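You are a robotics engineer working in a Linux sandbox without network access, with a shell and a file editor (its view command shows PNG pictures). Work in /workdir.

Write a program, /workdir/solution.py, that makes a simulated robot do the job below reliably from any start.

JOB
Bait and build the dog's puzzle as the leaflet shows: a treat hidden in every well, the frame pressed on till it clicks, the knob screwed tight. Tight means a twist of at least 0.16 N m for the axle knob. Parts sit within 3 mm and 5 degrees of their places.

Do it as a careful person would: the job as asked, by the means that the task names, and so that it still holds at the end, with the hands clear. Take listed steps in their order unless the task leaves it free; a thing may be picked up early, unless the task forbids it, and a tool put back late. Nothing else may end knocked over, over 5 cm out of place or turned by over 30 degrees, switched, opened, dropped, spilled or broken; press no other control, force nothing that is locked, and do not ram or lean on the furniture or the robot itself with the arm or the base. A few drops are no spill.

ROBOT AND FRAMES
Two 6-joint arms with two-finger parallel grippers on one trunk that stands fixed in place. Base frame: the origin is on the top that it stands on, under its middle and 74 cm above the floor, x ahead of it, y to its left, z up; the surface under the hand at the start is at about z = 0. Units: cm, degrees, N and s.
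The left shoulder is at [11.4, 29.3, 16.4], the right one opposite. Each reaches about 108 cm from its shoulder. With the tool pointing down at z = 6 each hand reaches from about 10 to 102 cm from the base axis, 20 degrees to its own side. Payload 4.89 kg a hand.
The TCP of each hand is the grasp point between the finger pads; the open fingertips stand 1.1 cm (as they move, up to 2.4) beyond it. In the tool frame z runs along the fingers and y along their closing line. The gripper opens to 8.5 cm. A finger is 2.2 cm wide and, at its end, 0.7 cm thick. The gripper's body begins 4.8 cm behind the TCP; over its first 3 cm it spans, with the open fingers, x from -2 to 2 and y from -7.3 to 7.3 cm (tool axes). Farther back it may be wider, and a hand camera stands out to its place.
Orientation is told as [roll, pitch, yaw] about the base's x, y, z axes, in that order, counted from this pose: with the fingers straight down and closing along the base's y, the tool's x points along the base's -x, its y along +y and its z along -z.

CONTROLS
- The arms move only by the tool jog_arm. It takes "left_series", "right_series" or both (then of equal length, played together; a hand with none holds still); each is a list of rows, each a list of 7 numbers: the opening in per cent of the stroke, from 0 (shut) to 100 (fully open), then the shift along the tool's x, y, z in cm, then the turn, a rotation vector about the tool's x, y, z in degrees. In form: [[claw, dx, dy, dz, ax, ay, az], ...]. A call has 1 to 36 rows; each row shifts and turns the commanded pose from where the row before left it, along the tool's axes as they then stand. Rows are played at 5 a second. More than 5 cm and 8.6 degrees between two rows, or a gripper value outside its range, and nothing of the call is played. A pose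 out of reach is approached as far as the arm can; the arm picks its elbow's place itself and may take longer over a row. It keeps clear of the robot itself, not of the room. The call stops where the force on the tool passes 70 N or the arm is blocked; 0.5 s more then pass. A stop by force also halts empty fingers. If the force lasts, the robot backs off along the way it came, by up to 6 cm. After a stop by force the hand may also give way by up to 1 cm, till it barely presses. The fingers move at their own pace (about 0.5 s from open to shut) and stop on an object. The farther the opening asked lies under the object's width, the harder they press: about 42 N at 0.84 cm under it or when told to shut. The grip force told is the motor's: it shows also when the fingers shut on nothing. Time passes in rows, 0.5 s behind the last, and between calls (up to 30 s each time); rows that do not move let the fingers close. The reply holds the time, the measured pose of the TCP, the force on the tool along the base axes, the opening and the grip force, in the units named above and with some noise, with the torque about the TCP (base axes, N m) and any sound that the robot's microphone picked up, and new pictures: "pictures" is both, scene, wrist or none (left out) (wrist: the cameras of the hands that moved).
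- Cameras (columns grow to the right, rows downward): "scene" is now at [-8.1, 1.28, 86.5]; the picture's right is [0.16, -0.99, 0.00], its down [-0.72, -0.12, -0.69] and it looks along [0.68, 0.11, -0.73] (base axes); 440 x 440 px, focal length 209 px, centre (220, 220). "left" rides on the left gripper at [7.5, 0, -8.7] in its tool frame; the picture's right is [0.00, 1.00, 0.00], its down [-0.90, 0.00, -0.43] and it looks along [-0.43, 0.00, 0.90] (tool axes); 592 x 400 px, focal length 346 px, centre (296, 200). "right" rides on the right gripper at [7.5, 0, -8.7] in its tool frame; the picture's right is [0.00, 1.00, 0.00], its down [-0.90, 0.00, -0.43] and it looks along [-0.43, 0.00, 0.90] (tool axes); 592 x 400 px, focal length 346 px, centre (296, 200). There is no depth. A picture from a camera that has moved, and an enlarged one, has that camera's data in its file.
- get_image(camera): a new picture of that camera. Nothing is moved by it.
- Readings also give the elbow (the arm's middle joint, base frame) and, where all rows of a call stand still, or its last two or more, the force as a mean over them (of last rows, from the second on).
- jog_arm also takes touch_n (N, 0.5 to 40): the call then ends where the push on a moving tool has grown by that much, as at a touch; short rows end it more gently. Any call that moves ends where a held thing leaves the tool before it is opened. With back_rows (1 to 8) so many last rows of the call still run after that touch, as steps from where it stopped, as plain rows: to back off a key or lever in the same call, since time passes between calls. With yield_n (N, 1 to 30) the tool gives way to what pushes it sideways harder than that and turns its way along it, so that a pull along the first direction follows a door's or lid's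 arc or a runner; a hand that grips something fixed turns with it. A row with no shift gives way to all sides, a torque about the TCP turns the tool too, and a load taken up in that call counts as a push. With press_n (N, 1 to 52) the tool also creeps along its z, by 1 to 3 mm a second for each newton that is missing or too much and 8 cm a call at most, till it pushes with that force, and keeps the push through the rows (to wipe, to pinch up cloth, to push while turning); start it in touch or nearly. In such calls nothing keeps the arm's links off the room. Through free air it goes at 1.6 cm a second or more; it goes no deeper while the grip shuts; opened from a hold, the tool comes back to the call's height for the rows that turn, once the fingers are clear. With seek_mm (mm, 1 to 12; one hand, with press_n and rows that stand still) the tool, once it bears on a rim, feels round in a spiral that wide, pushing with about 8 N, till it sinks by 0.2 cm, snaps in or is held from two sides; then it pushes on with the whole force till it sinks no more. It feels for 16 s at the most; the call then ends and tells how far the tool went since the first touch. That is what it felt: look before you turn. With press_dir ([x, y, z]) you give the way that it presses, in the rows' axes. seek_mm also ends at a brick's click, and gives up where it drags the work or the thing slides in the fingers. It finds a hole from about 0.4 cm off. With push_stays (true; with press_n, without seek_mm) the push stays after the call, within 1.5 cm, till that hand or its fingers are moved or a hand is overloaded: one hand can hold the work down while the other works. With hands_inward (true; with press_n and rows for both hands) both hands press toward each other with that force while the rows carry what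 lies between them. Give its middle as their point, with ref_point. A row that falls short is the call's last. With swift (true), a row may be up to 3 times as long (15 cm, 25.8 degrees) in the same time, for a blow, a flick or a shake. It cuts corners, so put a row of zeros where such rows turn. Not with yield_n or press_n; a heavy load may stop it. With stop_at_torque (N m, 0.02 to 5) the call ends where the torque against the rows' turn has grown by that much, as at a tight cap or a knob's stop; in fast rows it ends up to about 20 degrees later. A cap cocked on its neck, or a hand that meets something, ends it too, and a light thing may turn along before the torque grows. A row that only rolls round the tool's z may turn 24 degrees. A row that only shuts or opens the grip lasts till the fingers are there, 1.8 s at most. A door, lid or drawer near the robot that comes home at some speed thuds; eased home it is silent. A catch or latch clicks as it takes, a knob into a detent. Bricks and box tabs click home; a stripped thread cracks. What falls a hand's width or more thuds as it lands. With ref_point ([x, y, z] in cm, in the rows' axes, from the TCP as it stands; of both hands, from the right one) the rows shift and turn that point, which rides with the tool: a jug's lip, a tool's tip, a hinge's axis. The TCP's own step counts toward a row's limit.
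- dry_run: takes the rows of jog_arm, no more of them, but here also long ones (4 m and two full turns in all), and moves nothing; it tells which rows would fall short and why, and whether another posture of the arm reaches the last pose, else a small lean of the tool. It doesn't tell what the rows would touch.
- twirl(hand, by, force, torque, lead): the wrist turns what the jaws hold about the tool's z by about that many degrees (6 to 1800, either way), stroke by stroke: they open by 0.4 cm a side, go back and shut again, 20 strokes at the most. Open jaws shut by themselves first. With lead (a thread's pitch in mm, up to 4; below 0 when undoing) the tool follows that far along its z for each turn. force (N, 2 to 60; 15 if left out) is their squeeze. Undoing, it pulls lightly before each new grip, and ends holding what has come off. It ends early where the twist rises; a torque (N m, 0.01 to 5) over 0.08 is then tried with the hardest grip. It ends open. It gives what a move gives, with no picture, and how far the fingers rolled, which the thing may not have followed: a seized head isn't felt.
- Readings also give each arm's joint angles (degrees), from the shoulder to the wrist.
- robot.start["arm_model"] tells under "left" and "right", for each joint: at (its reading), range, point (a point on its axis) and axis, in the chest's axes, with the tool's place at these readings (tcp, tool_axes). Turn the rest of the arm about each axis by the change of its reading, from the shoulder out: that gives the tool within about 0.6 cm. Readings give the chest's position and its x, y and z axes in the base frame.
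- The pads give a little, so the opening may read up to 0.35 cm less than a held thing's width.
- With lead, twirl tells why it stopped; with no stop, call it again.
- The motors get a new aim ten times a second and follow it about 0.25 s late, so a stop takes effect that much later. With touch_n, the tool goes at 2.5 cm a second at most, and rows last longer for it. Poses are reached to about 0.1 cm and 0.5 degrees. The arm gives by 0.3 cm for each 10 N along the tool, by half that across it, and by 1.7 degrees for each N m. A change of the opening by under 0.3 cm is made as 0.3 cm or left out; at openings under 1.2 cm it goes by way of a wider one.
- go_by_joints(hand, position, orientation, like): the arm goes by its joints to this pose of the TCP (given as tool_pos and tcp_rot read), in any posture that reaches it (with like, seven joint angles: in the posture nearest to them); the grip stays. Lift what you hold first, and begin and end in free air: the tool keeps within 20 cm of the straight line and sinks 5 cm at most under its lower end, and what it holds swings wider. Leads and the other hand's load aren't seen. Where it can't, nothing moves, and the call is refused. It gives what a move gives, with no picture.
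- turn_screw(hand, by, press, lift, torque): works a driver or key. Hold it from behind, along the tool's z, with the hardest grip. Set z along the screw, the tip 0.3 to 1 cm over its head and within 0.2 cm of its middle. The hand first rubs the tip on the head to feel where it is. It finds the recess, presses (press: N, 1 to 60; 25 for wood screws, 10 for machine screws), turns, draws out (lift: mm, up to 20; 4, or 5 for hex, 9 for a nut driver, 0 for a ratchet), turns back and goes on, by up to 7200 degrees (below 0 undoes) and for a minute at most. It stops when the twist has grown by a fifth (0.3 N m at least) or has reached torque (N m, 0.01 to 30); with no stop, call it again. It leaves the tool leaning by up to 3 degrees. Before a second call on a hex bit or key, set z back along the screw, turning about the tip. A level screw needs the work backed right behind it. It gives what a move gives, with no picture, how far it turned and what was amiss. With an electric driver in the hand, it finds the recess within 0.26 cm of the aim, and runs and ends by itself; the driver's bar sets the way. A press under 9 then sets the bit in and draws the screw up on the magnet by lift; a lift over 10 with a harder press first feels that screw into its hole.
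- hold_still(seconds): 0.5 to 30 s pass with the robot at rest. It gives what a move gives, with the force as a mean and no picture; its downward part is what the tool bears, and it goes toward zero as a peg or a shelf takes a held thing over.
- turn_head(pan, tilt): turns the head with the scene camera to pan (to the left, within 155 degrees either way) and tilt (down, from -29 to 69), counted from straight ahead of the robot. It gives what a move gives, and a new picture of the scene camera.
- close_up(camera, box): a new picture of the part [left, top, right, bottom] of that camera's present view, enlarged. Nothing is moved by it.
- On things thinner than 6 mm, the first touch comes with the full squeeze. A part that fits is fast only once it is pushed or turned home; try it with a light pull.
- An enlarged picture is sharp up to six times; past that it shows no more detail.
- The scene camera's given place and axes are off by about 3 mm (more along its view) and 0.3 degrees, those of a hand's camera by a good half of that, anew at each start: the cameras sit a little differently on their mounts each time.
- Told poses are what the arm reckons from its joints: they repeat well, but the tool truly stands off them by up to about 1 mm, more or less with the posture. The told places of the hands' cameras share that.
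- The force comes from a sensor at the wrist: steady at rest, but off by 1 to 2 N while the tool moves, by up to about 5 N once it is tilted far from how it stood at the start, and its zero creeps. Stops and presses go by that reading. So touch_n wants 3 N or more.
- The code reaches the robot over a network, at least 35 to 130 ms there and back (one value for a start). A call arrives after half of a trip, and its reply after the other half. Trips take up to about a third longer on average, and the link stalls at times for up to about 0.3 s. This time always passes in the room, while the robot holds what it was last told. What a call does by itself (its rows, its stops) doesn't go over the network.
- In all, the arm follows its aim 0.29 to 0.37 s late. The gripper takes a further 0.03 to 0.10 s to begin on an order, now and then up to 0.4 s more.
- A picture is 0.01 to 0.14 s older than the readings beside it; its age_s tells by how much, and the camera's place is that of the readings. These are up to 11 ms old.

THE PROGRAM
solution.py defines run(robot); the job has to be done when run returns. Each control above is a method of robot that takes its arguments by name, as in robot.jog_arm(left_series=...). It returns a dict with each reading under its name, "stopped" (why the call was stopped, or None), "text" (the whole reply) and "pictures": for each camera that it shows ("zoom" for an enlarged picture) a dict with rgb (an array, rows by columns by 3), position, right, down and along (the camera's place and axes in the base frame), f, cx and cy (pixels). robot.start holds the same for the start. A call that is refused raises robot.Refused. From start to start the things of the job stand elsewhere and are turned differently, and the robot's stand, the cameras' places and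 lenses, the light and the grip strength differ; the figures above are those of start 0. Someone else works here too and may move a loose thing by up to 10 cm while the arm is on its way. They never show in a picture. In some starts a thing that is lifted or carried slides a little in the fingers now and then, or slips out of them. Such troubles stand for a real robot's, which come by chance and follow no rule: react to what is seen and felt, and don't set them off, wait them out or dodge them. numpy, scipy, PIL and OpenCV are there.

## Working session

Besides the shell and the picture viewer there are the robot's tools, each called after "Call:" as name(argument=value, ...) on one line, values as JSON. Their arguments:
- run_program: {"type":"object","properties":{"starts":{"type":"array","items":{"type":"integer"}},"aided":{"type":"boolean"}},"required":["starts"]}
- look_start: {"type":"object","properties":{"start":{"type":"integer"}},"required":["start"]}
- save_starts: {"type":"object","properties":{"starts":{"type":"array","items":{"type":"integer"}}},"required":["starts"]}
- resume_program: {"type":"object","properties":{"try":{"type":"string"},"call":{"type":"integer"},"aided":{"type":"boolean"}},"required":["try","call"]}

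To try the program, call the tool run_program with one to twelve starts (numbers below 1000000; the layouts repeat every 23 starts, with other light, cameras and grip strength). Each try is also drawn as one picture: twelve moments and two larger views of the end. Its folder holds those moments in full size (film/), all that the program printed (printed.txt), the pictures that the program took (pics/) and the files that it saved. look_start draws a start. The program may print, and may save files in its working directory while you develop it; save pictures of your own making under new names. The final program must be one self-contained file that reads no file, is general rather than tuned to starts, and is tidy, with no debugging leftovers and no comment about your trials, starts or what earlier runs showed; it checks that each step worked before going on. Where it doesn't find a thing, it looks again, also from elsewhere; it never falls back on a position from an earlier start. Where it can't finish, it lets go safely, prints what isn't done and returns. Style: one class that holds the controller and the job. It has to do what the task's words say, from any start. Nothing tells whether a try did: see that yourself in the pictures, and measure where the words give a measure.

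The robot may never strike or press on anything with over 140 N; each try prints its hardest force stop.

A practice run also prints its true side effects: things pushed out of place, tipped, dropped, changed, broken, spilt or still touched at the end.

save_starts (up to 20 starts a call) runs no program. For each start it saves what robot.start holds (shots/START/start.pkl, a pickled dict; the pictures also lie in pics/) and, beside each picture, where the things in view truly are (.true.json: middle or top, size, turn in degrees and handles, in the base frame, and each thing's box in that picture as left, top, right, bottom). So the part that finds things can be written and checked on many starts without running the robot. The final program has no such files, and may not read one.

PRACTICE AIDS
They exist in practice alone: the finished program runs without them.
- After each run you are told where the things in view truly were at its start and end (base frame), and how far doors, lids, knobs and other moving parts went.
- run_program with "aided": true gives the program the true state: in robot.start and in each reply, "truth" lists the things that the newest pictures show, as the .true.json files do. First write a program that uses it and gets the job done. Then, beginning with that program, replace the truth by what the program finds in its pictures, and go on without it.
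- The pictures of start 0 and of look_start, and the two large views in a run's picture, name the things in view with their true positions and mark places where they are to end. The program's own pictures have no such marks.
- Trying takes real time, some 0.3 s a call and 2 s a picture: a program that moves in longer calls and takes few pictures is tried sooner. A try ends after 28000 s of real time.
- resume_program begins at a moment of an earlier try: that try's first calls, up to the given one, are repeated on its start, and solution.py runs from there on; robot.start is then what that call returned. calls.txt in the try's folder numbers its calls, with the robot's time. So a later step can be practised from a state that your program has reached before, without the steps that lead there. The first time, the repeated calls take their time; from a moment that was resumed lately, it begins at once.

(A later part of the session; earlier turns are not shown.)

```bash
cd /workdir && cat src/d_find.py src/e_plan.py
```

```text
    # ------------------------------------------------------------------ the work place

    def find_base(self):
        """Finds the light base on its dark mat with the head's camera."""
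        for head in (None, (0, 55), (25, 55), (-25, 55)):
            if head:
                self.call("turn_head", pan=head[0], tilt=head[1])
            view = self.look("scene")
            grid = np.dstack(np.meshgrid(np.arange(20.0, 85), np.arange(-42.0, 43), BASE_TOP))
            red, yellow, bright = np.moveaxis(
                self.sample(view["colour"], self.project(view, grid)), -1, 0)
            light = bright - np.abs(red) - np.abs(yellow)
            contrast = cv2.blur(light, (19, 29)) - cv2.blur(light, (25, 35))
            place = grid[np.unravel_index(contrast.argmax(), contrast.shape)]
            guesses = [shift(*place) @ turn(z=yaw) for yaw in range(-15, 16, 5)]
            _, base, agreement = self.best_fit(
                "base", guesses, [self.zoom("base", shift(*place), 6, "scene")], (3, 3, 0, 0, 0, 9))
            if agreement > 0.5:
                self.base, self.mat = base, base @ shift(3, 0, MAT_TOP - BASE_TOP)
                return
        raise Unfinished("the puzzle's base isn't in sight")

    def find_easel(self):
        """Measures the leaflet's easel, which stands between the robot and the mat."""
        x = self.mat[0, 3] - MAT_HALF[0] - 6
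        view = self.zoom("easel", shift(x, 6), 14, "scene")
        guesses = [shift(x + dx, y) @ turn(z=yaw)
                   for dx, y, yaw in product((-4, -2, 0, 2, 4), range(-4, 21, 2), (-7, 0, 7))]
        _, self.easel, agreement = self.best_fit("easel", guesses, [view], (5, 5, 0, 0, 0, 10))
        if agreement < 0.2:
            raise Unfinished("the leaflet's easel isn't in sight")

    def calibrate(self):
        """Finds how the hand's camera sits on its mount, from several views of the base."""
        views = []
        for y, z, yaw in ((-8, 19, 0), (0, 18, -80), (0, 11, 0), (0, 18, 80), (8, 19, 0)):
            side = SIDE[self.hand]
            self.travel(self.base @ shift(0, -y * side, z) @ turn(z=yaw) @ FINGERS_DOWN)
            views.append(self.look())
        for _ in range(3):
            sightings = []
            for view in views:
                view["pose"] = view["told"] @ self.mount[self.hand]
                view["to_camera"] = inverse(view["pose"])
                pose = self.fit("base", self.base, [view], (1, 1, 0.3, 0.3, 0.3, 2))
                places, normals, off, weight = self.match("base", pose, view, 0.1)
                sightings.append((view, carry(inverse(pose), places), normals, weight,
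                                  (self.project(view, places) * normals).sum(1) + off))

            def unpack(values):
                return (shift(*values[:3]) @ turn(*values[3:6]),
                        self.base @ shift(*values[6:8]) @ turn(z=values[8]))

            def misses(values):
                mount, base = unpack(values)
                found = [2 * values[:6]]
                for view, places, normals, weight, seen in sightings:
                    moved = dict(view, to_camera=inverse(view["told"] @ mount))
                    pixels = self.project(moved, carry(base, places))
                    found.append(weight * ((pixels * normals).sum(1) - seen))
                return np.concatenate(found)

            best = least_squares(misses, np.zeros(9), loss="cauchy", f_scale=0.5)
            self.mount[self.hand], self.base = unpack(best.x)
        if self.agreement("base", self.base, views) < 0.5:
            raise Unfinished("the hand's camera doesn't show the base where it should be")

    def follow_base(self):
        """Measures the base anew from where the hand is now."""
        hidden = [part for part in self.built() if part.kind not in ("treat", "rail")]
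        if self.load:
            hidden.append(Part(self.load.kind, self.tool() @ self.load.in_hand))
        views = [self.without(self.look(), hidden)]
        base = self.fit("base", self.base, views, (0.5, 0.5, 0.05, 0.05, 0.05, 1),
                        (0.4, 0.25, 0.15, 0.1, 0.05))
        if self.agreement("base", base, views) < 0.3:
            guesses = [self.base @ shift(*step) for step in product(range(-10, 11, 2), repeat=2)]
            _, base, agreement = self.best_fit("base", guesses, views, FLAT)
            if agreement < 0.3:
                raise Setback("the base isn't where it was")
        self.base = base

    def built(self):
        return [Part(part.kind, self.base @ part.pose) for part in self.placed]

    def ground(self, points):
        """The height of what lies under each point."""
        on_mat, on_base = (carry(inverse(pose), points)[..., :2] for pose in (self.mat, self.base))
        return np.select([(np.abs(on_base) < BASE_HALF).all(-1),
                          (np.abs(on_mat) < MAT_HALF).all(-1), on_mat[..., 1] < IRONING_BOARD_Y],
                         [BASE_TOP, MAT_TOP, IRONING_BOARD_TOP], 0.0)

    # ------------------------------------------------------------------ loose parts

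    @staticmethod
    def stamps(kind, yaw):
        """Weights, at three to the cm, for the part's footprint and for a band around it."""
        outline = carry(turn(z=yaw), np.vstack(PIECES[kind]))
        half = int(3 * np.abs(outline[:, :2]).max()) + 4
        inside = np.zeros((2 * half + 1,) * 2, np.uint8)
        holes = [carry(turn(z=yaw), RIMS[kind][0])] if kind in ("frame", "ring") else []
        for points, value in zip([outline] + holes, (1, 0)):
            corners = cv2.convexHull(np.round(16 * (2.8 * points[:, :2] + half)).astype(np.int32))
            cv2.fillConvexPoly(inside, corners, value, shift=4)
        around = cv2.dilate(inside, cv2.getStructuringElement(cv2.MORPH_ELLIPSE, (7, 7))) - inside
        return inside / inside.sum(), around / around.sum()

    def roundness(self, kind, view, grid):
        """How fully each point of the grid is circled by sharp edges of the part's size."""
        def colour(offset):
            return self.sample(view["colour"], self.project(view, carry(self.mat, grid + offset)))

        slope = (colour([0.1, 0, 0]) - colour([-0.1, 0, 0])
                 + 1j * (colour([0, 0.1, 0]) - colour([0, -0.1, 0])))
        grain = (slope ** 2).sum(-1) / ((np.abs(slope) ** 2).sum(-1) + 0.15 ** 2)
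        offsets = (np.arange(-6, 7) + 1j * np.arange(-6, 7)[:, None]) / 3
        band = np.abs(np.abs(offsets) - KINDS[kind].width / 2 + 0.1) < 0.35
        shares = []
        for way in (1, 1j, -1, -1j):
            arc = band & (np.abs(np.angle(offsets * way)) < 1.1)
            weights = arc * np.exp(2j * np.angle(offsets)) / arc.sum()
            shares.append(cv2.filter2D(grain.real, -1, weights.real)
                          + cv2.filter2D(grain.imag, -1, weights.imag))
        return (np.mean(shares, axis=0) + np.min(shares, axis=0)) / 2

    def spots(self, kind, view):
        """Patches on the table with the part's colour and footprint, as roughly placed parts."""
        table = np.zeros_like(view["free"])
        self.paint(table, view, carry(self.mat, TABLE), 1)
        free = table * view["free"]
        grid = np.dstack(np.meshgrid(np.arange(-114, 78) / 3, np.arange(-192, 192) / 3,
                                     KINDS[kind].level))
        pixels = self.project(view, carry(self.mat, grid))
        like = self.sample(self.likeness(kind, view["colour"]) * free, pixels)
        seen = self.sample(free, pixels)
        yaws = range(0, KINDS[kind].symmetry, 45 if kind in PLAIN else ROUND)
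        scores = []
        for yaw in yaws:
            inside, around = (
                cv2.filter2D(like, -1, stamp) / np.maximum(cv2.filter2D(seen, -1, stamp), least)
                for stamp, least in zip(self.stamps(kind, yaw), (0.8, 0.05)))
            scores.append(inside - around)
        best, turns = np.max(scores, axis=0), np.argmax(scores, axis=0)
        if kind in PLAIN:
            best = 0.4 * best + self.roundness(kind, view, grid) * np.minimum(4 * inside, 1)
        found, least = [], 0.35 if kind == "treat" else 0.2
        while best.max() > least and len(found) < KINDS[kind].count + 3:
            at = np.unravel_index(best.argmax(), best.shape)
            pose = self.mat @ shift(*grid[at][:2]) @ turn(z=yaws[turns[at]])
            found.append(Part(kind, pose, best[at]))
            best[np.linalg.norm(grid - grid[at], axis=-1) < 0.85 * np.ptp(SKINS[kind][:, 0])] = 0
        return found

    def notice(self, view):
        """Brings the list of loose parts up to date with what the view shows."""
        for kind in KINDS:
            missing = KINDS[kind].count - sum(part.kind == kind for part in self.placed)
            hidden = [Part("easel", self.easel)]
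            hidden += [part for part in self.built()
                       if part.kind == kind or {part.kind, kind} <= SWIVELS]
            if kind in PLAIN or kind == "treat":
                hidden += [part for part in self.loose + self.built()
                           if part.kind in SWIVELS and part.score > 0.3]
            if self.holder is not None and kind != "pin":
                hidden.append(Part("holder", self.holder))
            if kind in PLAIN and kind not in self.fallen:
                hidden.append(Part("base", self.base))
            found = self.spots(kind, self.without(view, hidden)) if missing else []
            found = [part for part in found
                     if not any(same_part(part, other) for other in self.mistaken)]
            kept = [part for part in self.loose if part.kind == kind and self.sample(
                view["free"], self.project(view, carry(part.pose, SKINS[kind]))).mean() < 0.9]
            known = []
            for part in sorted(found + kept, key=lambda part: -part.score):
                if all(apart(part.pose, other.pose) > 0.8 * np.ptp(SKINS[kind][:, 1])
                       for other in known):
                    known.append(part)
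            self.loose = [part for part in self.loose if part.kind != kind] + known[:missing]
            if kind == "pin" and self.holder is None and known and known[0].score > 0.5:
                self.holder = known[0].pose

    def survey(self, stations=SURVEY):
        """Looks over this hand's half of the table from high up."""
        for x, y in stations:
            self.opening[self.hand] = FULL_OPENING
            self.travel(self.mat @ shift(x, y * SIDE[self.hand], 34) @ FINGERS_DOWN @ turn(y=12))
            view = self.look()
            self.balance(view, self.hand)
            self.mat = self.fit("mat", self.mat, [view], (1, 1, 0, 0, 0, 1))
            self.notice(view)

    def hover(self, part, aside=0.0):
        """Brings the hand's camera over a part, or by so much to either side."""
        point, things = carry(part.pose, UP * KINDS[part.kind].level), self.obstacles()
        poses = [shift(*point) @ turn(z=yaw) @ shift(-1.5, side, height) @ FINGERS_DOWN
                 for height in (14, 18) for yaw in range(0, 360, 30) for side in {aside, -aside}]
        self.opening[self.hand] = FULL_OPENING
        poses.sort(key=lambda pose: self.strain(pose) + pose[2, 3] / 8
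                   + self.crowding(pose, FULL_OPENING, things, 1.5))
        self.travel(next(filter(self.reaches, poses), poses[0]))

    def postures(self, part, view, tilts):
        """Ways in which a part may rest, by these tilts, where the view shows it."""
        anchor = UP * KINDS[part.kind].level
        point = carry(part.pose, anchor)
        sight = point - view["pose"][:3, 3]
        yaws = {ROUND: [0], 45: [0, 15, 30], 180: [0, 90],
                360: [-15, 15, 165, 195]}[KINDS[part.kind].symmetry]
        for tilt, yaw in product(tilts, yaws):
            for way in range(0, 360, 360 if tilt == 0 else 90 if tilt < 80 else 30):
                pose = turned_about(part.pose @ turn(z=yaw), point,
                                    tilt * (self.mat @ turn(z=way))[:3, 0])
                for _ in range(2):
                    points = carry(pose, SKINS[part.kind] if tilt else [0 * UP])
                    sunk = (self.ground(points) - points[:, 2]).max()
                    pose = shift(*sight / sight[2] * sunk) @ pose
                yield pose

    def measure(self, part):
        """The exact pose of a part that was noticed from where the hand is now."""
        kind = part.kind
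        views = [self.zoom(kind, part.pose, 2.0)]
        flat = self.best_fit(kind, self.postures(part, views[0], [0]), views, FLAT)
        even = np.ptp(self.ground(carry(flat.pose, 1.2 * SKINS[kind]))) == 0
        if flat.score > (0.6 if even else 0.75):
            return flat
        self.hover(part, aside=11)
        views.append(self.zoom(kind, part.pose, 2.5))
        flat = self.best_fit(kind, self.postures(part, views[0], [0]), views, FLAT)
        tilts = (0, 12) if np.ptp(SKINS[kind][:, 0]) > 6 else (0, 15, 35, 55, 95)
        leaning = self.best_fit(kind, self.postures(part, views[0], tilts), views, ANYHOW)
        return leaning if leaning.score > flat.score + 0.1 else flat

    def trace(self, stray):
        """Searches for a part under the place where it was lost, whatever it may rest on."""
        kind, last, _ = stray
        drop = max(last[2, 3] - self.ground(last[:3, 3]), 0)
        halfway = Part(kind, shift(z=-drop / 2) @ last)
        views = []
        for aside in (0, 9):
            self.hover(halfway, aside)
            views.append(self.zoom(kind, halfway.pose, 3.5 + drop / 2))
        guesses = [shift(x, y, -z) @ last for x, y in product((-2, 0, 2), repeat=2)
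                   for z in np.linspace(0, drop, int(drop) + 2)]
        part = self.best_fit(kind, guesses, views, ANYHOW)
        built_in = any(np.linalg.norm((other.pose - part.pose)[:3, 3]) < 0.8
                       for other in self.built() if other.kind == kind)
        if built_in or part.score < 0.45 or not self.has_colour(part, views[0]):
            return None
        self.loose = [other for other in self.loose if not same_part(other, part)]
        return part

    def locate(self, kind, around=None):
        """Finds a loose part of this kind, and leaves the nearer hand over it."""
        def promise(part):
            return (min(part.score, 0.45)
                    - 0.1 * min(sum(same_part(part, other) for other in self.tried), 1)
                    - apart(part.pose, self.base if around is None else around) / 1000)

        if self.stray and self.stray.kind == kind:
            self.stray = self.trace(self.stray)
            if self.stray:
                return self.stray
        searches = [(hand, stations) for stations in (SURVEY, SECOND_SURVEY)
                    for hand in sorted(SIDE, key=lambda hand: hand != self.hand)]
        for _ in range(24):
            known = [part for part in self.loose if part.kind == kind]
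            if not known:
                if not searches:
                    break
                hand, stations = searches.pop(0)
                self.use(hand)
                self.mistaken = [] if len(searches) == 1 else self.mistaken
                self.survey(stations)
                continue
            expected = max(known, key=promise)
            self.use("left" if expected.pose[1, 3] + 4 * SIDE[self.hand] > 0 else "right")
            self.hover(expected)
            self.notice(self.look())
            near = [part for part in self.loose if same_part(part, expected, 3)]
            if near:
                seen = max(near, key=SCORE)
                part = self.measure(seen)
                self.loose = [other for other in self.loose if other is not seen]
                if part.score > 0.5:
                    return part
                self.mistaken.append(seen)
        raise Unfinished(f"no loose {kind} is in sight")

    # ------------------------------------------------------------------ room for the hand

    @staticmethod
    def fingertip(width):
        """How far the fingertips stand beyond the TCP at this opening."""
        return np.interp(width, (0, 1.55, 2.65, 4, 5.65, 7, 8.5),
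                         (2.37, 2.41, 2.34, 2.2, 1.95, 1.61, 1.06))

    def finger_boxes(self, width):
        """The fingers as boxes in the tool's frame: (middle, half size)."""
        tip = self.fingertip(width)
        return [(np.array([0, side * (width + thick) / 2, tip - back]),
                 np.array([half_x, thick / 2, half_z]))
                for half_x, thick, back, half_z in ((1.1, 0.9, 0.4, 0.4), (1.1, 1.55, 2.3, 1.5),
                                                    (1.9, 3.1, 5.5, 1.7))
                for side in (-1, 1)]

    def obstacles(self):
        parts = self.loose + self.built() + [Part("easel", self.easel)]
        if self.holder is not None:
            parts.append(Part("holder", self.holder))
        return np.vstack([carry(part.pose, SKINS[part.kind]) for part in parts])

    def gaps(self, pose, width, things):
        """How far the hand and its load stay from the things, and from the ground."""
        boxes = self.finger_boxes(width) + HAND_BOXES
        if self.load:
            points = carry(self.load.in_hand, SKINS[self.load.kind])
            boxes.append(((points.min(0) + points.max(0)) / 2, np.ptp(points, axis=0) / 2))
        middles, halves = (np.array(column)[:, None] for column in zip(*boxes))
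        near = carry(inverse(pose), things)
        near = near[((near > (middles - halves).min(0) - 2)
                     & (near < (middles + halves).max(0) + 2)).all(1)]
        outside = np.maximum(np.abs(near - middles) - halves, 0)
        hand = carry(pose, (middles + halves * LATTICE)[:-1 if self.load else None]).reshape(-1, 3)
        if self.load:
            hand = np.r_[hand, carry(pose, points) + 0.1 * UP]
        return (np.sqrt((outside ** 2).sum(-1).min(initial=4.0)),
                (hand[:, 2] - self.ground(hand)).min())

    def arm_gap(self, pose, easel):
        """How far the shoulder, the upper arm and the wrist stay from the easel."""
        side = SIDE[self.hand]
        root, wrist = np.array([6, 42 * side, 16.4]), carry(pose, -24.2 * UP)
        ahead = turn(z=self.heading(pose))[:3, 0]
        inward = side * np.cross(ahead, UP)
        link = side * np.cross(inward, pose[:3, 2])
        knuckle = wrist - 10 * link / np.linalg.norm(link)
        out, up = (knuckle - root) @ ahead, (knuckle - root)[2]
        span = np.hypot(out, up)
        lift = np.arctan2(up, out) + np.arccos(min((span ** 2 + 269.6) / (85 * span), 1))
        links = ((root, 16.5 * inward, 6.2), (knuckle, -14 * inward, 4.4),
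                 (root + 13.8 * inward, 42.5 * (ahead * np.cos(lift) + UP * np.sin(lift)), 5.3))
        gaps = []
        for start, run, radius in links:
            points = carry(easel, SKINS["easel"]) - start
            share = np.clip(points @ run / (run @ run), 0, 1)
            gaps.append(np.linalg.norm(points - share[:, None] * run, axis=1).min() - radius)
        return min(gaps)

    def strain(self, pose):
        """How awkward a pose is for the wrist; about 1 for a quarter turn."""
        stance = self.stance(pose)
        twist, lean = abs(stance[5] - self.heading(pose)), np.hypot(*stance[3:5])
        return (twist / 90) ** 2 + (lean / 20) ** 2 + 1000 * (twist > 163 or lean > 66)

    def crowding(self, pose, width, things, margin=0.5):
        """How much room a pose lacks: 0 with room to spare, 20 or more where it touches."""
        beside, below = self.gaps(pose, width, things)
        return (20 * max(1 - beside / margin, 0) + 200 * max(0.1 - below, 0)
                + 15 * max(1.2 - self.arm_gap(pose, self.easel), 0))

    def grips(self, kind):
        """Poses of the tool on a part, each with how much worse it is than the usual grip."""
        shape = KINDS[kind]
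        lifts = (0, 0.8) if SKINS[kind][:, 2].max() - shape.grip[1] > 1.5 else (0,)
        for lean, yaw, lift in product(range(-30, 91, 10), range(0, 360, shape.grip_step), lifts):
            side = np.sign(lean)
            lower_corner = shift(side * np.interp(abs(lean), (0, 45, 90), (1.1, 0, -0.55)), 0,
                                 shape.grip[1] + lift - 0.15 * abs(np.sin(np.radians(lean))))
            yield (4 * (lean != 0) + (lean / 35) ** 2 + 15 * lift,
                   shift(shape.grip[0]) @ turn(z=yaw) @ lower_corner @ turn(y=lean)
                   @ shift(-1.1 * side, 0, self.fingertip(shape.width)) @ FINGERS_DOWN)

    def plan_grip(self, part, seat):
        """The best way to take a part for this seat: (the part's pose, grip, opening)."""
        shape, things = KINDS[part.kind], self.obstacles()
        poses = [part.pose]
        if shape.symmetry == ROUND:
            downhill = np.degrees(np.arctan2(part.pose[2, 1], part.pose[2, 0]))
            square = yaw_of(inverse(part.pose) @ self.mat)
            poses = [part.pose @ turn(z=downhill if tilt_of(part.pose) > 4 else square)]
        if part.kind in TWO_SIDED:
            poses.append(poses[0] @ shift(z=SKINS[part.kind][:, 2].max()) @ turn(y=180))
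        options = []
        for pose, (cost, grip) in product(poses, self.grips(part.kind)):
            tool = pose @ grip
            cost += self.strain(tool) + 25 * tool[2, 1] ** 2
            if shape.symmetry >= 180 or part.kind == "pin":
                cost += 2 * min(self.strain(self.base @ seat @ turn(z=yaw) @ grip)
                                for yaw in range(0, 360, shape.symmetry))
            options += [(cost + extra, pose, grip, shape.width + spare)
                        for spare, extra in ((1.5, 0), (0.7, 2))]
        best, least = None, 70
        for cost, pose, grip, opening in sorted(options, key=lambda option: option[0]):
            if cost >= least:
                break
            cost += max(self.crowding(pose @ grip, opening, things),
                        self.crowding(pose @ grip, shape.width, things),
                        self.crowding(pose @ grip @ shift(z=-3.5), opening, things))
            if cost < least and self.reaches(*(pose @ grip @ shift(z=z) for z in (-4.5, 0.7))):
                best, least = (pose, grip, opening), cost
        if not best:
            raise Setback(f"there is no room to take the {part.kind}")
        return best

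    def free_place(self):
        """A pose of the tool that stands its load on a clear part of the mat, close by.

        A load that is held crosswise is set on its edge, tilted so far that it tips flat.
        """
        kind, in_hand = self.load
        here, grip, things = self.tool() @ in_hand, inverse(in_hand), self.obstacles()
        lean = swing(UP, -grip[:3, 2])
        tipped = turn(*lean * (50 / max(np.linalg.norm(lean), 50) - 1))
        tipped = shift(z=-carry(tipped, SKINS[kind])[:, 2].min()) @ tipped

        def awkwardness(pose):
            return (self.strain(pose @ tipped @ grip)
                    + (kind in SWIVELS) * min(self.strain(pose @ FINGERS_DOWN), 4))

        places = [self.mat @ shift(x, y) for x in range(-10, 15, 2) for y in range(-40, 41, 2)]
        places.sort(key=lambda at: apart(at, here) + 3 * max(-SIDE[self.hand] * at[1, 3], 0))
        for margin, place in product((2.0, 1.0), places):
            poses = [place @ turn(z=yaw) for yaw in range(0, 360, 30)]
            for pose in sorted(poses, key=awkwardness)[:7]:
                tool = pose @ tipped @ grip
                under = carry(pose, SKINS[kind][::7])[:, None] + margin * CORNERS
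                if ((self.ground(under) == MAT_TOP).all()
                        and self.crowding(tool, KINDS[kind].width + 1.5, things, margin) < 1
                        and self.reaches(shift(z=3) @ tool, tool)):
                    return tool
        raise Unfinished(f"there is no room on the mat for the {kind}")
```

```bash
cd /workdir && cat src/f_job.py; cat exp.py; cat mk.py; cat dbg.py
```

```text
    # ------------------------------------------------------------------ handling

    def holding(self):
        """Whether something keeps the fingers apart; a weak reading is taken a second time."""
        if self.reading("finger_force") < LEAST_FORCE:
            self.rest()
        return self.reading("finger_force") > LEAST_FORCE and self.reading("width") > 0.1

    def close_gently(self, width):
        """Shuts the fingers on a soft thing, a little tighter each time, till they just hold."""
        for squeeze in np.arange(0.11, 0.35, 0.01):
            self.set_opening(width + 0.35)
            self.set_opening(width - squeeze)
            if self.reading("finger_force") > GENTLE_FORCE:
                return

    def pick(self, part, seat):
        """Takes a part and lifts it."""
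        kind, shape = part.kind, KINDS[part.kind]
        try:
            pose, grip, self.opening[self.hand] = self.plan_grip(part, seat)
        finally:
            self.loose.append(part)
            self.tried.append(part)
        self.travel(pose @ grip @ shift(z=-3.5))
        views = [self.zoom(kind, pose, 1.5)]
        seen = self.fit(kind, pose, views, (1, 1, 0.02, 0.3, 0.3, 5 * (shape.symmetry > ROUND)))
        if self.agreement(kind, seen, views) < 0.35 or apart(seen, pose) > 0.7:
            raise Setback(f"the {kind} isn't where it was")
        self.move(seen @ grip @ shift(z=-3.0))
        self.move(seen @ grip, 0.4, touch_n=5)
        if (inverse(seen @ grip) @ self.tool())[2, 3] < -0.25:
            self.move(self.tool() @ shift(z=-4))
            raise Setback(f"something is in the way of the {kind}")
        if kind == "treat":
            self.close_gently(shape.width)
        else:
            self.set_opening(shape.width - FIRM_SQUEEZE)
        if not self.holding() or self.reading("width") > shape.width + 0.35:
            self.let_go()
            raise Setback(f"the fingers have missed the {kind}")
        self.loose.pop()
        self.load, self.stray = Load(kind, inverse(self.tool()) @ seen), None
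        if kind == "pin" and tilt_of(seen) < 10:
            self.holder = seen
        self.rise(3.0, 1.0)

    def let_go(self, spare=1.2):
        """Opens the fingers and draws them back."""
        self.load = None
        self.set_opening(min(self.reading("width") + spare, FULL_OPENING))
        self.move(self.tool() @ shift(z=-4.5), 1.5)

    def check_load(self):
        """Measures how the part sits in the fingers, in which it may have slid."""
        kind, in_hand = self.load
        self.rest()
        tool = self.tool()
        views = [self.zoom(kind, tool @ in_hand, 1.5)]
        spin = 6 * (KINDS[kind].symmetry > ROUND)
        pitch = 2 if kind in STUBBY else 10
        pose = self.fit(kind, tool @ in_hand, views, (0.5, 0.3, 0.05, 0.3, 2, spin),
                        axes=tool[:3, :3])
        seen = Part(kind, pose, self.agreement(kind, pose, views))
        slid = self.best_fit(kind, [pose], views, (1, 0.3, 0.6, 0.1, pitch, spin), tool[:3, :3])
        if slid.score > seen.score + 0.1:
            seen = slid
        if seen.score < 0.3:
            raise Setback(f"the {kind} lies badly in the fingers")
        self.load = Load(kind, inverse(tool) @ seen.pose)

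    def lay_down(self):
        """Stands the load on the mat, or the pin in its holder, to be taken afresh."""
        kind, in_hand = self.load
        tool = self.holder @ inverse(in_hand) if kind == "pin" else self.free_place()
        self.travel(shift(z=3) @ tool)
        self.move(tool, 0.25, touch_n=4)
        self.loose.append(Part(kind, tool @ in_hand))
        self.let_go()

    def empty_hand(self):
        """Puts down what is held, or notes where it has slipped out."""
        if self.load and self.holding():
            self.lay_down()
        elif self.load:
            self.stray = Part(self.load.kind, self.tool() @ self.load.in_hand)
            self.fallen.add(self.load.kind)
            self.let_go()

    def check_upright(self):
        """Only the pin has room to be set in with a leaning hand."""
        kind, in_hand = self.load
        if kind != "pin" and tilt_of(FINGERS_DOWN @ in_hand) > 7:
            raise Setback(f"the {kind} is askew in the fingers")

    def insert(self, seat, entry, stop):
        """Lowers the load over its seat, from where it enters to where it is to be let go."""
        kind, things = self.load.kind, self.obstacles()

        def tool_at(place, height):
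            return self.base @ shift(z=height - place[2, 3]) @ place @ inverse(self.load.in_hand)

        def awkwardness(place):
            tool = tool_at(place, stop)
            return self.strain(tool) + self.crowding(tool, KINDS[kind].width + 1.2, things)

        self.check_upright()
        seat = min((seat @ turn(z=yaw) for yaw in range(0, 360, KINDS[kind].symmetry)),
                   key=awkwardness)
        self.travel(tool_at(seat, entry + 1.5))
        for aside in ((0, 0), (-0.08, 0), (0, 0.08), (0, -0.08), (0.08, 0)):
            self.check_load()
            self.check_upright()
            self.follow_base()
            self.settle(shift(*aside) @ tool_at(seat, entry + 0.5))
            if self.sink_to(tool_at(seat, stop)[2, 3]):
                return
            self.rise(tool_at(seat, entry + 1.5)[2, 3] - self.tool()[2, 3], 0.6)
        raise Setback(f"the {kind} won't go into its place")

    def sits(self, kind, seat):
        """Whether a picture shows the part in its seat; if so, it counts as built in."""
        self.placed.append(Part(kind, seat))
        found = False
        try:
            found = any(self.shows(kind, seat, aside) for aside in (0, 7))
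        finally:
            if not found:
                self.placed.pop()
        return found

    def inspect(self, kind, seat, aside, play=(0,)):
        """Measures a part in its seat, or shifted from there along x by one of `play`."""
        self.hover(Part(kind, self.base @ seat), aside)
        self.follow_base()
        goal = self.base @ seat
        above = [part for part in self.built()
                 if part.kind in {"axle", "knob", "frame"} - {kind} and kind != "knob"]
        view = self.without(self.zoom(kind, goal, 1.5 + np.ptp(play)), above)
        seen = self.best_fit(kind, [goal @ shift(x) for x in play], [view], FLAT)
        return seen if self.has_colour(seen, view) else seen._replace(score=0.0)

    def shows(self, kind, seat, aside):
        _, pose, score = self.inspect(kind, seat, aside)
        miss = inverse(self.base @ seat) @ pose
        return (score > (0.55 if kind in STUBBY else 0.45)
                and np.hypot(*miss[:2, 3]) < (0.5 if kind == "treat" else 0.3)
                and (KINDS[kind].symmetry < 180 or abs(yaw_of(miss)) < 4))

    def install(self, kind, seat, entry, stop=None, fasten=None):
        """Fetches a part and puts it into its seat; `entry` and `stop` are heights on the base."""
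        if fasten or kind not in self.fallen or not self.sits(kind, seat):
            self.pick(self.locate(kind), seat)
            self.insert(seat, entry, seat[2, 3] if stop is None else stop)
            self.stray = Part(kind, self.tool() @ self.load.in_hand)
            if fasten:
                fasten()
            self.let_go()
            if not self.sits(kind, seat):
                self.fallen.add(kind)
                raise Setback(f"the {kind} doesn't sit in its place")
        self.stray = None

    def bait(self, well, rim, floor):
        self.install("treat", shift(*well, floor), rim, rim - 0.2)

    def press_frame(self):
        """Presses on the frame's two bars with the fingertips till it clicks."""
        self.let_go()
        self.set_opening(3.9)
        yaw = 180 * round(yaw_of(inverse(self.base) @ self.tool() @ FINGERS_DOWN) / 180)
        for x, force in ((0, 35), (0, 52), (2.2, 52), (-2.2, 52)):
            top = (self.base @ shift(x, 0, RAIL_HEIGHT + 0.9 + self.fingertip(3.9))
                   @ turn(z=yaw) @ FINGERS_DOWN)
            self.move(shift(z=1.2) @ top)
            self.move(top, 0.2, touch_n=4)
            self.jog([np.eye(4)] * 15, press_n=force)
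            self.rise(2.0, 0.5)
            if "snap" in self.sounds:
                return
        raise Setback("the frame doesn't click")

    def centre_slider(self, well):
        """Slides a slider back over its well if it has been knocked along its channel."""
        inward = -np.sign(well[0])
        _, pose, score = self.inspect("slider", shift(*well), 0, inward * np.arange(0, 5, 1.5))
        if score < 0.3:
            raise Setback("a slider isn't in sight")
        goal = self.base @ shift(*well)
        if inward * (inverse(goal) @ pose)[0, 3] > 0.25:
            grip = (shift(z=1.9 + self.fingertip(1.6)) @ turn(z=-90 * SIDE[self.hand])
                    @ FINGERS_DOWN)
            self.opening[self.hand] = 3.0
            self.travel(shift(z=3) @ pose @ grip)
            self.move(pose @ grip, 0.4, touch_n=5)
            self.set_opening(1.3)
            self.move(shift(*(goal - pose)[:2, 3]) @ self.tool(), 0.2, touch_n=6)
            self.let_go()
            raise Setback("a slider doesn't stay over its well")

    def screw_knob(self):
        """Screws the knob down till the twist tells that it is tight, and feels that it is down."""
        self.load = None
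        axis = self.base @ shift(*AXLE)
        for _ in range(14):
            stopped = self.call("twirl", hand=self.hand, by=450, force=30, lead=THREAD_LEAD,
                                torque=TIGHTENING_TWIST)["stopped"]
            grip = shift(*(axis - self.tool())[:2, 3]) @ self.tool()
            self.opening[self.hand] = KINDS["knob"].width + 1.5
            if stopped and "twist" not in stopped:
                raise Setback("the knob doesn't take the thread")
            if stopped and "torque asked for" in stopped:
                if self.feel_height(axis @ shift(z=8.0)) < 0.3:
                    return
                self.set_opening(KINDS["knob"].width + 1.5)
                self.move(grip, 0.5, touch_n=5)
                self.call("twirl", hand=self.hand, by=-200, force=45, lead=-THREAD_LEAD)
            else:
                self.move(grip)
        raise Unfinished("the knob doesn't get tight")

    def feel_height(self, top):
        """Touches a face with the shut fingers; tells how far it stands above the given one."""
        self.rise(4.5)
        self.set_opening(0.6)
        touch = shift(*(top - self.tool())[:3, 3] + self.fingertip(0.6) * UP) @ self.tool()
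        self.move(shift(z=1.3) @ touch)
        self.move(shift(z=-0.3) @ touch, 0.1, touch_n=3)
        height = self.tool()[2, 3] - touch[2, 3]
        self.rise(1.5)
        return height

    def square_stack(self):
        """Pinches the cups and the lid into line, so that their pin holes meet."""
        self.opening[self.hand] = 7.5
        pinch = self.base @ shift(*SWIVEL_WELL, 1.2 + self.fingertip(4.8)) @ FINGERS_DOWN
        self.travel(shift(z=6) @ pinch)
        self.settle(shift(z=5) @ pinch)
        self.move(shift(z=-5) @ self.tool(), 0.5, touch_n=5)
        self.set_opening(4.5)
        self.let_go(2.5)

    def lock(self):
        self.square_stack()
        self.install("pin", shift(*PIN_HOLE, -1.0), 5.0)

    def slide_easel(self, goal):
        """Takes the easel by its top edge and slides it along the table."""
        self.use("right")
        grip = (shift(-EASEL_LEAN, -9.5, EASEL_HEIGHT) @ turn(y=-30) @ shift(-0.2, 0, -0.3)
                @ turn(z=90) @ FINGERS_DOWN)
        self.opening[self.hand] = 6.0
        self.travel(self.easel @ grip @ shift(z=-6))
        self.move(self.easel @ grip, 0.5, touch_n=5)
        self.set_opening(0.0)
        self.move(goal @ inverse(self.easel) @ self.tool(), 0.8)
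        self.let_go(5.0)
        self.travel(PARKED[self.hand])
        self.find_easel()
        if apart(self.easel, goal) > 2.5:
            raise Setback("the easel doesn't follow the hand")

    # ------------------------------------------------------------------ the job

    def make_room(self):
        """Slides the easel out of the sweep of the shoulders, after clearing its way."""
        x, y = self.easel[:2, 3]
        goal = shift(max(EASEL_CLEAR_X - x, 0), -y) @ self.easel

        def in_way(part):
            points = np.vstack([carry(inverse(easel) @ part.pose, SKINS[part.kind])
                                for easel in np.linspace(self.easel, goal, 9)[1:]])
            return (np.abs(points[:, :2] + [EASEL_DEPTH / 2, 0])
                    < [EASEL_DEPTH / 2 + 0.8, EASEL_HALF + 2]).all(1).any()

        if abs(y) > 0.3 + (x - EASEL_CLEAR_X) / 2:
            for part in list(filter(in_way, self.loose)):
                self.pick(self.locate(part.kind, part.pose), shift())
                self.lay_down()
            self.slide_easel(goal)

    def find_work_place(self):
        self.find_base()
        for hand in ("left", "right"):
            self.hand = hand
            self.move(PARKED[hand])
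        self.find_easel()
        self.easel_home = self.easel

    def explore(self, hand):
        self.use(hand)
        self.calibrate()
        self.survey()

    def tidy(self):
        """Takes the hands clear and puts the easel back."""
        if self.easel_home is not None:
            self.travel(PARKED[self.hand])
            if apart(self.easel, self.easel_home) > 1:
                self.slide_easel(self.easel_home)

    def steps(self):
        """The whole job: (what is to be done, method, arguments)."""
        yield "finding the work place", self.find_work_place, ()
        yield "finding the parts on the right", self.explore, ("right",)
        yield "making room for the left arm", self.make_room, ()
        yield "finding the parts on the left", self.explore, ("left",)
        for well in CONE_WELLS:
            yield "a treat in a cone's well", self.bait, (well, 0.0, -1.4)
        for well in SLIDER_WELLS:
            yield "a treat in a slider's well", self.bait, (well, RAIL_HEIGHT, -1.4)
        yield "a treat in the well by the axle", self.bait, (SWIVEL_WELL, 0.0, -1.4)
        for well in SLIDER_WELLS:
            yield "a slider over its well", self.install, ("slider", shift(*well), RAIL_HEIGHT)
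        yield "the frame", self.install, ("frame", shift(z=RAIL_HEIGHT), 1.5, 1.0, self.press_frame)
        for well in CONE_WELLS:
            yield "a cone over its well", self.install, ("cone", shift(*well, -0.7), 0.0)
        for kind, level in (("orange cup", 0.0), ("yellow cup", 2.0)):
            yield f"the {kind}", self.install, (kind, shift(*PIN_HOLE, level), AXLE_HEIGHT)
            yield f"a treat in the {kind}", self.bait, (SWIVEL_WELL, level + 2.0, level + 0.6)
        yield "the lid", self.install, ("lid", shift(*PIN_HOLE, 4.0), AXLE_HEIGHT)
        yield "the spacer ring", self.install, ("ring", shift(*AXLE, 5.0), AXLE_HEIGHT)
        yield ("the knob", self.install,
               ("knob", shift(*AXLE, 5.8), AXLE_HEIGHT, 6.7, self.screw_knob))
        yield "the lock pin", self.lock, ()
        for well in SLIDER_WELLS:
            yield "a last check of a slider", self.centre_slider, (well,)

    def persist(self, method, arguments):
        """Repeats a step, with an empty hand each time, till it gets through."""
        for attempt in range(1, ATTEMPTS + 1):
            try:
                self.empty_hand()
                return method(*arguments)
            except (Setback, self.robot.Refused):
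                if attempt == ATTEMPTS:
                    raise

    def work_through(self, steps):
        for done, (_, method, arguments) in enumerate(steps):
            try:
                self.persist(method, arguments)
            except (Unfinished, self.robot.Refused) as reason:
                left = "; ".join(step[0] for step in steps[done:])
                print(f"Stopped: {reason}. Not done: {left}.")
                return

    def build(self):
        self.work_through(list(self.steps()))
        self.work_through([("tidying up", self.tidy, ())])


def run(robot):
    PuzzleBuilder(robot).build()

_insert = PuzzleBuilder.insert; _persist = PuzzleBuilder.persist
DROPS = {'treat': 2, 'slider': 1, 'cone': 2, 'frame': 0, 'orange cup': 0, 'yellow cup': 1, 'lid': 1, 'ring': 1, 'knob': 1, 'pin': 1}
_S = {}
def _ins(self, seat, entry, stop):
    kind = self.load.kind; key = (kind, *np.round(seat[:3, 3], 1))
    rng = _S.setdefault('rng', np.random.default_rng(int(abs(self.base[0, 3]) * 1e4)))
    if DROPS[kind] and key not in _S and tilt_of(FINGERS_DOWN @ self.load.in_hand) < 7 and (kind != 'treat' or seat[2, 3] > 0):
        DROPS[kind] -= 1; _S[key] = 1
        goal = self.base @ shift(z=entry + 1.5 - seat[2, 3]) @ seat
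        way = (goal - self.tool() @ self.load.in_hand)[:3, 3]; f = rng.uniform(.1, 1)
        self.travel(shift(*way[:2] * f, max(way[2], 0)) @ self.tool() if kind not in ('cone', 'slider', 'treat') else shift(*way[:2] * f, max(way[2], 0) + 1.5 + 2 * (kind == 'treat')) @ self.tool())
        self.log('STEP !! TEST DROP %s f=%.2f %s' % (kind, f, _fmt(self.tool() @ self.load.in_hand)))
        self.set_opening(KINDS[kind].width + .8)
    return _insert(self, seat, entry, stop)
def _per(self, m, a):
    try: return _persist(self, m, a)
    except Unfinished as e:
        self.log('STEP !! GAVE UP %r' % e); print('gave up', e); self.stray = None
PuzzleBuilder.insert = _ins; PuzzleBuilder.persist = _per
"""mk.py [clean] | [only=1,2,3] [resume=RUNDIR:STEP]"""
import sys,glob,pickle,base64,zlib
src=''.join(open(f).read() for f in sorted(glob.glob('src/*.py')))
a=dict(x.split('=') if '=' in x else (x,1) for x in sys.argv[1:])
if 'clean' not in a:
    st,first=None,0
    if 'resume' in a:
        d,first=a['resume'].split(':'); S=pickle.load(open(f'runs/{d}/dbg.pkl','rb'))['states']; n,b=(first[1:],S[int(first[1:])]) if first[0]=='@' else S['step'+first]; first=0 if first[0]=='@' else first; st=base64.b64encode(zlib.compress(b)).decode(); print('resume at call',n)
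    src+=open('dbg.py').read()+f"STATE={st!r}\nFIRST={first}\nONLY={'['+a['only']+']' if 'only' in a else None}\nEXTRA=[]\n"
if 'exp' in a: src+=open('exp.py').read()
compile(src,'s','exec'); open('solution.py','w').write(src)


# ======================= development wrapper
import pickle, time, traceback, base64, zlib
def _fmt(a):
    if isinstance(a, np.ndarray) and a.shape == (4, 4):
        u = a @ FINGERS_DOWN if a[2, 2] < -0.35 else a
        return '<%.2f %.2f %.2f y%.1f t%.1f>' % (*a[:3, 3], yaw_of(u), tilt_of(u))
    if isinstance(a, (float, np.floating)): return '%.2f' % a
    if isinstance(a, dict): return 'V%s' % a.get('n', '')
    if isinstance(a, (tuple, list, np.ndarray)): return '(' + ' '.join(_fmt(x) for x in a) + ')' if len(a) < 25 else '[%d]' % len(a)
    if callable(a) or hasattr(a, '__next__'): return '.'
    return str(a)
class _Robot:
    def __init__(s, r, log): s._r, s._log, s.n, s.start, s.Refused, s.replies = r, log, 0, r.start, r.Refused, {}
    def __getattr__(s, name):
        def f(**k):
            s.n += 1
            r = getattr(s._r, name)(**k)
            for p in r.get('pictures', {}).values(): p['n'] = s.n
            s.replies[s.n] = (name, {a: b for a, b in k.items() if 'series' not in a}, {a: b for a, b in r.items() if a != 'pictures'})
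            o = {a: b for a, b in k.items() if 'series' not in a}
            if name == 'dry_run' and 'every' not in r['text']: s._log('* dry ' + r['text'][:110])
            if name in ('jog_arm', 'twirl'):
                h = k.get('hand') or ('left' if 'left_series' in k else 'right')
                extra = [l for l in r['text'].split('\n') if l.strip() and not l.startswith(('left_', 'right_', 'chest', 'head pan', 'time_s', 'left joints', 'right joints'))]
                if o or r['stopped'] or extra:
                    s._log('* %s %s pos%s rot%s F%s T%s w%s g%s %s' % (name, o, *(r[h + q] for q in ('_tool_pos', '_tcp_rot', '_contact_force', '_wrist_torque', '_width', '_finger_force')), ' / '.join(extra)))
            return r
        return f
def run(robot):
    out = open('log.txt', 'w', buffering=1); depth = [0]; fits = []; states = {}; B = []
    def log(t): print('%4d %6.1f %s%s' % (R.n, B[0].now.get('time_s', 0) if B else 0, ' ' * depth[0], t), file=out)
    R = _Robot(robot, log)
    def state(b):
        d = {k: v for k, v in b.__dict__.items() if k not in ('robot', 'now', 'wide')}
        d['wide'] = {c: {k: v for k, v in w.items() if k not in ('colour', 'free')} for c, w in b.wide.items()}
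        d['now'] = {k: v for k, v in b.now.items() if k.startswith(('left_', 'right_', 'time'))}
        return pickle.dumps({k: [tuple(p) for p in v] if k in ('loose', 'placed', 'mistaken', 'tried') else tuple(v) if k in ('load', 'stray') and v else v for k, v in d.items()})
    class D(PuzzleBuilder):
        def develop(s, p, c):
            v = PuzzleBuilder.develop(s, p, c); v['n'] = p.get('n', 0); v['cam'] = c
            if B: states[v['n']] = state(s)
            return v
        def steps(s):
            for i, st in enumerate(PuzzleBuilder.steps(s), -4):
                if (i < 0 and not STATE) or (i >= int(FIRST) and (ONLY is None or i in ONLY)):
                    def go(*a, i=i, st=st):
                        log('=== STEP %d %s' % (i, st[0])); states.setdefault('step%d' % i, (R.n, state(s)))
                        try: st[1](*a)
                        except Exception as e: log('STEP !! %r' % e); raise
                    yield st[0], go, st[2]
    def wrap_(name):
        f = getattr(PuzzleBuilder, name)
        def g(s, *a, **k):
            quiet = name in ('fit', 'agreement') and getattr(g_, 'inside', 0)
            if quiet: return f(s, *a, **k)
            if name in ('best_fit', 'calibrate'): g_.inside = 1
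            depth[0] += 1; t = time.process_time(); n0 = R.n
            try: r = f(s, *a, **k)
            except Unfinished as e:
                log('%s !! %s' % (name, e)); raise
            finally:
                depth[0] -= 1
                if name in ('best_fit', 'calibrate'): g_.inside = 0
            t = time.process_time() - t
            if name in ('fit', 'best_fit'):
                fits.append((traceback.extract_stack()[-2].name, a[0], r if name == 'fit' else r[1], [{q: w for q, w in v.items() if q not in ('colour', 'free')} for v in a[2]]))
                a = (a[0], a[1] if name == 'fit' else '', a[2])
            if name == 'agreement': a = a[:1]
            if name == 'has_colour': a = ()
            if name in ('plan_grip', 'pick'): a = (a[0].kind,)
            extra = ''
            if name == 'survey': extra = '; '.join('%s %.1f %.1f %.2f' % (p.kind[:3], *p.pose[:2, 3], p.score) for p in s.loose)
            if name == 'settle': m = inverse(a[0]) @ s.tool(); extra = _fmt(m[:3, 3]) + _fmt(rotation_of(m))
            if name == 'calibrate': extra = _fmt(s.mount[s.hand][:3, 3]) + _fmt(rotation_of(s.mount[s.hand])) + _fmt(s.base)
            if name == "close_gently": extra = str([(r[2][s.hand + "_width"], r[2][s.hand + "_finger_force"]) for k, r in R.replies.items() if k > n0][1::2])
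            if name in ("check_load", "pick") and s.load: extra = 'in hand ' + _fmt(FINGERS_DOWN @ s.load.in_hand) + ' w%s g%s' % (s.reading('width'), s.reading('finger_force'))
            log('%s%s -> %s %s%s' % (name, _fmt(a), _fmt(r), extra, ' cpu%.1f' % t if t > 1.5 else ''))
            return r
        setattr(D, name, g)
    def g_(): pass
    for name in 'fit best_fit agreement find_base find_easel calibrate survey measure plan_grip free_place pick check_load lay_down insert sits slide_easel press_frame screw_knob settle feel_height locate trace has_colour close_gently inspect'.split() + EXTRA:
        if hasattr(PuzzleBuilder, name): wrap_(name)
    try:
        if STATE:
            b = D.__new__(D); b.__dict__.update(pickle.loads(zlib.decompress(base64.b64decode(STATE)))); b.robot = R; b.now.update(robot.start); b.at_rest = False; b.sounds = ''
            for k in ('loose', 'placed', 'mistaken', 'tried'): setattr(b, k, [Part(*p) for p in getattr(b, k, [])])
            b.load = b.load and Load(*b.load); b.fallen = getattr(b, 'fallen', None) or set(); b.stray = getattr(b, 'stray', None) and Part(*b.stray); b.easel_home = b.easel if b.easel_home is None else b.easel_home
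        else: b = D(R)
        B.append(b); D.log = lambda s, t: log(t); b.build(); log('END')
    except Exception:
        log(traceback.format_exc()); print('EXC', traceback.format_exc()[-300:])
    pickle.dump(dict(fits=fits, states=states, replies=R.replies), open('dbg.pkl', 'wb'))
```

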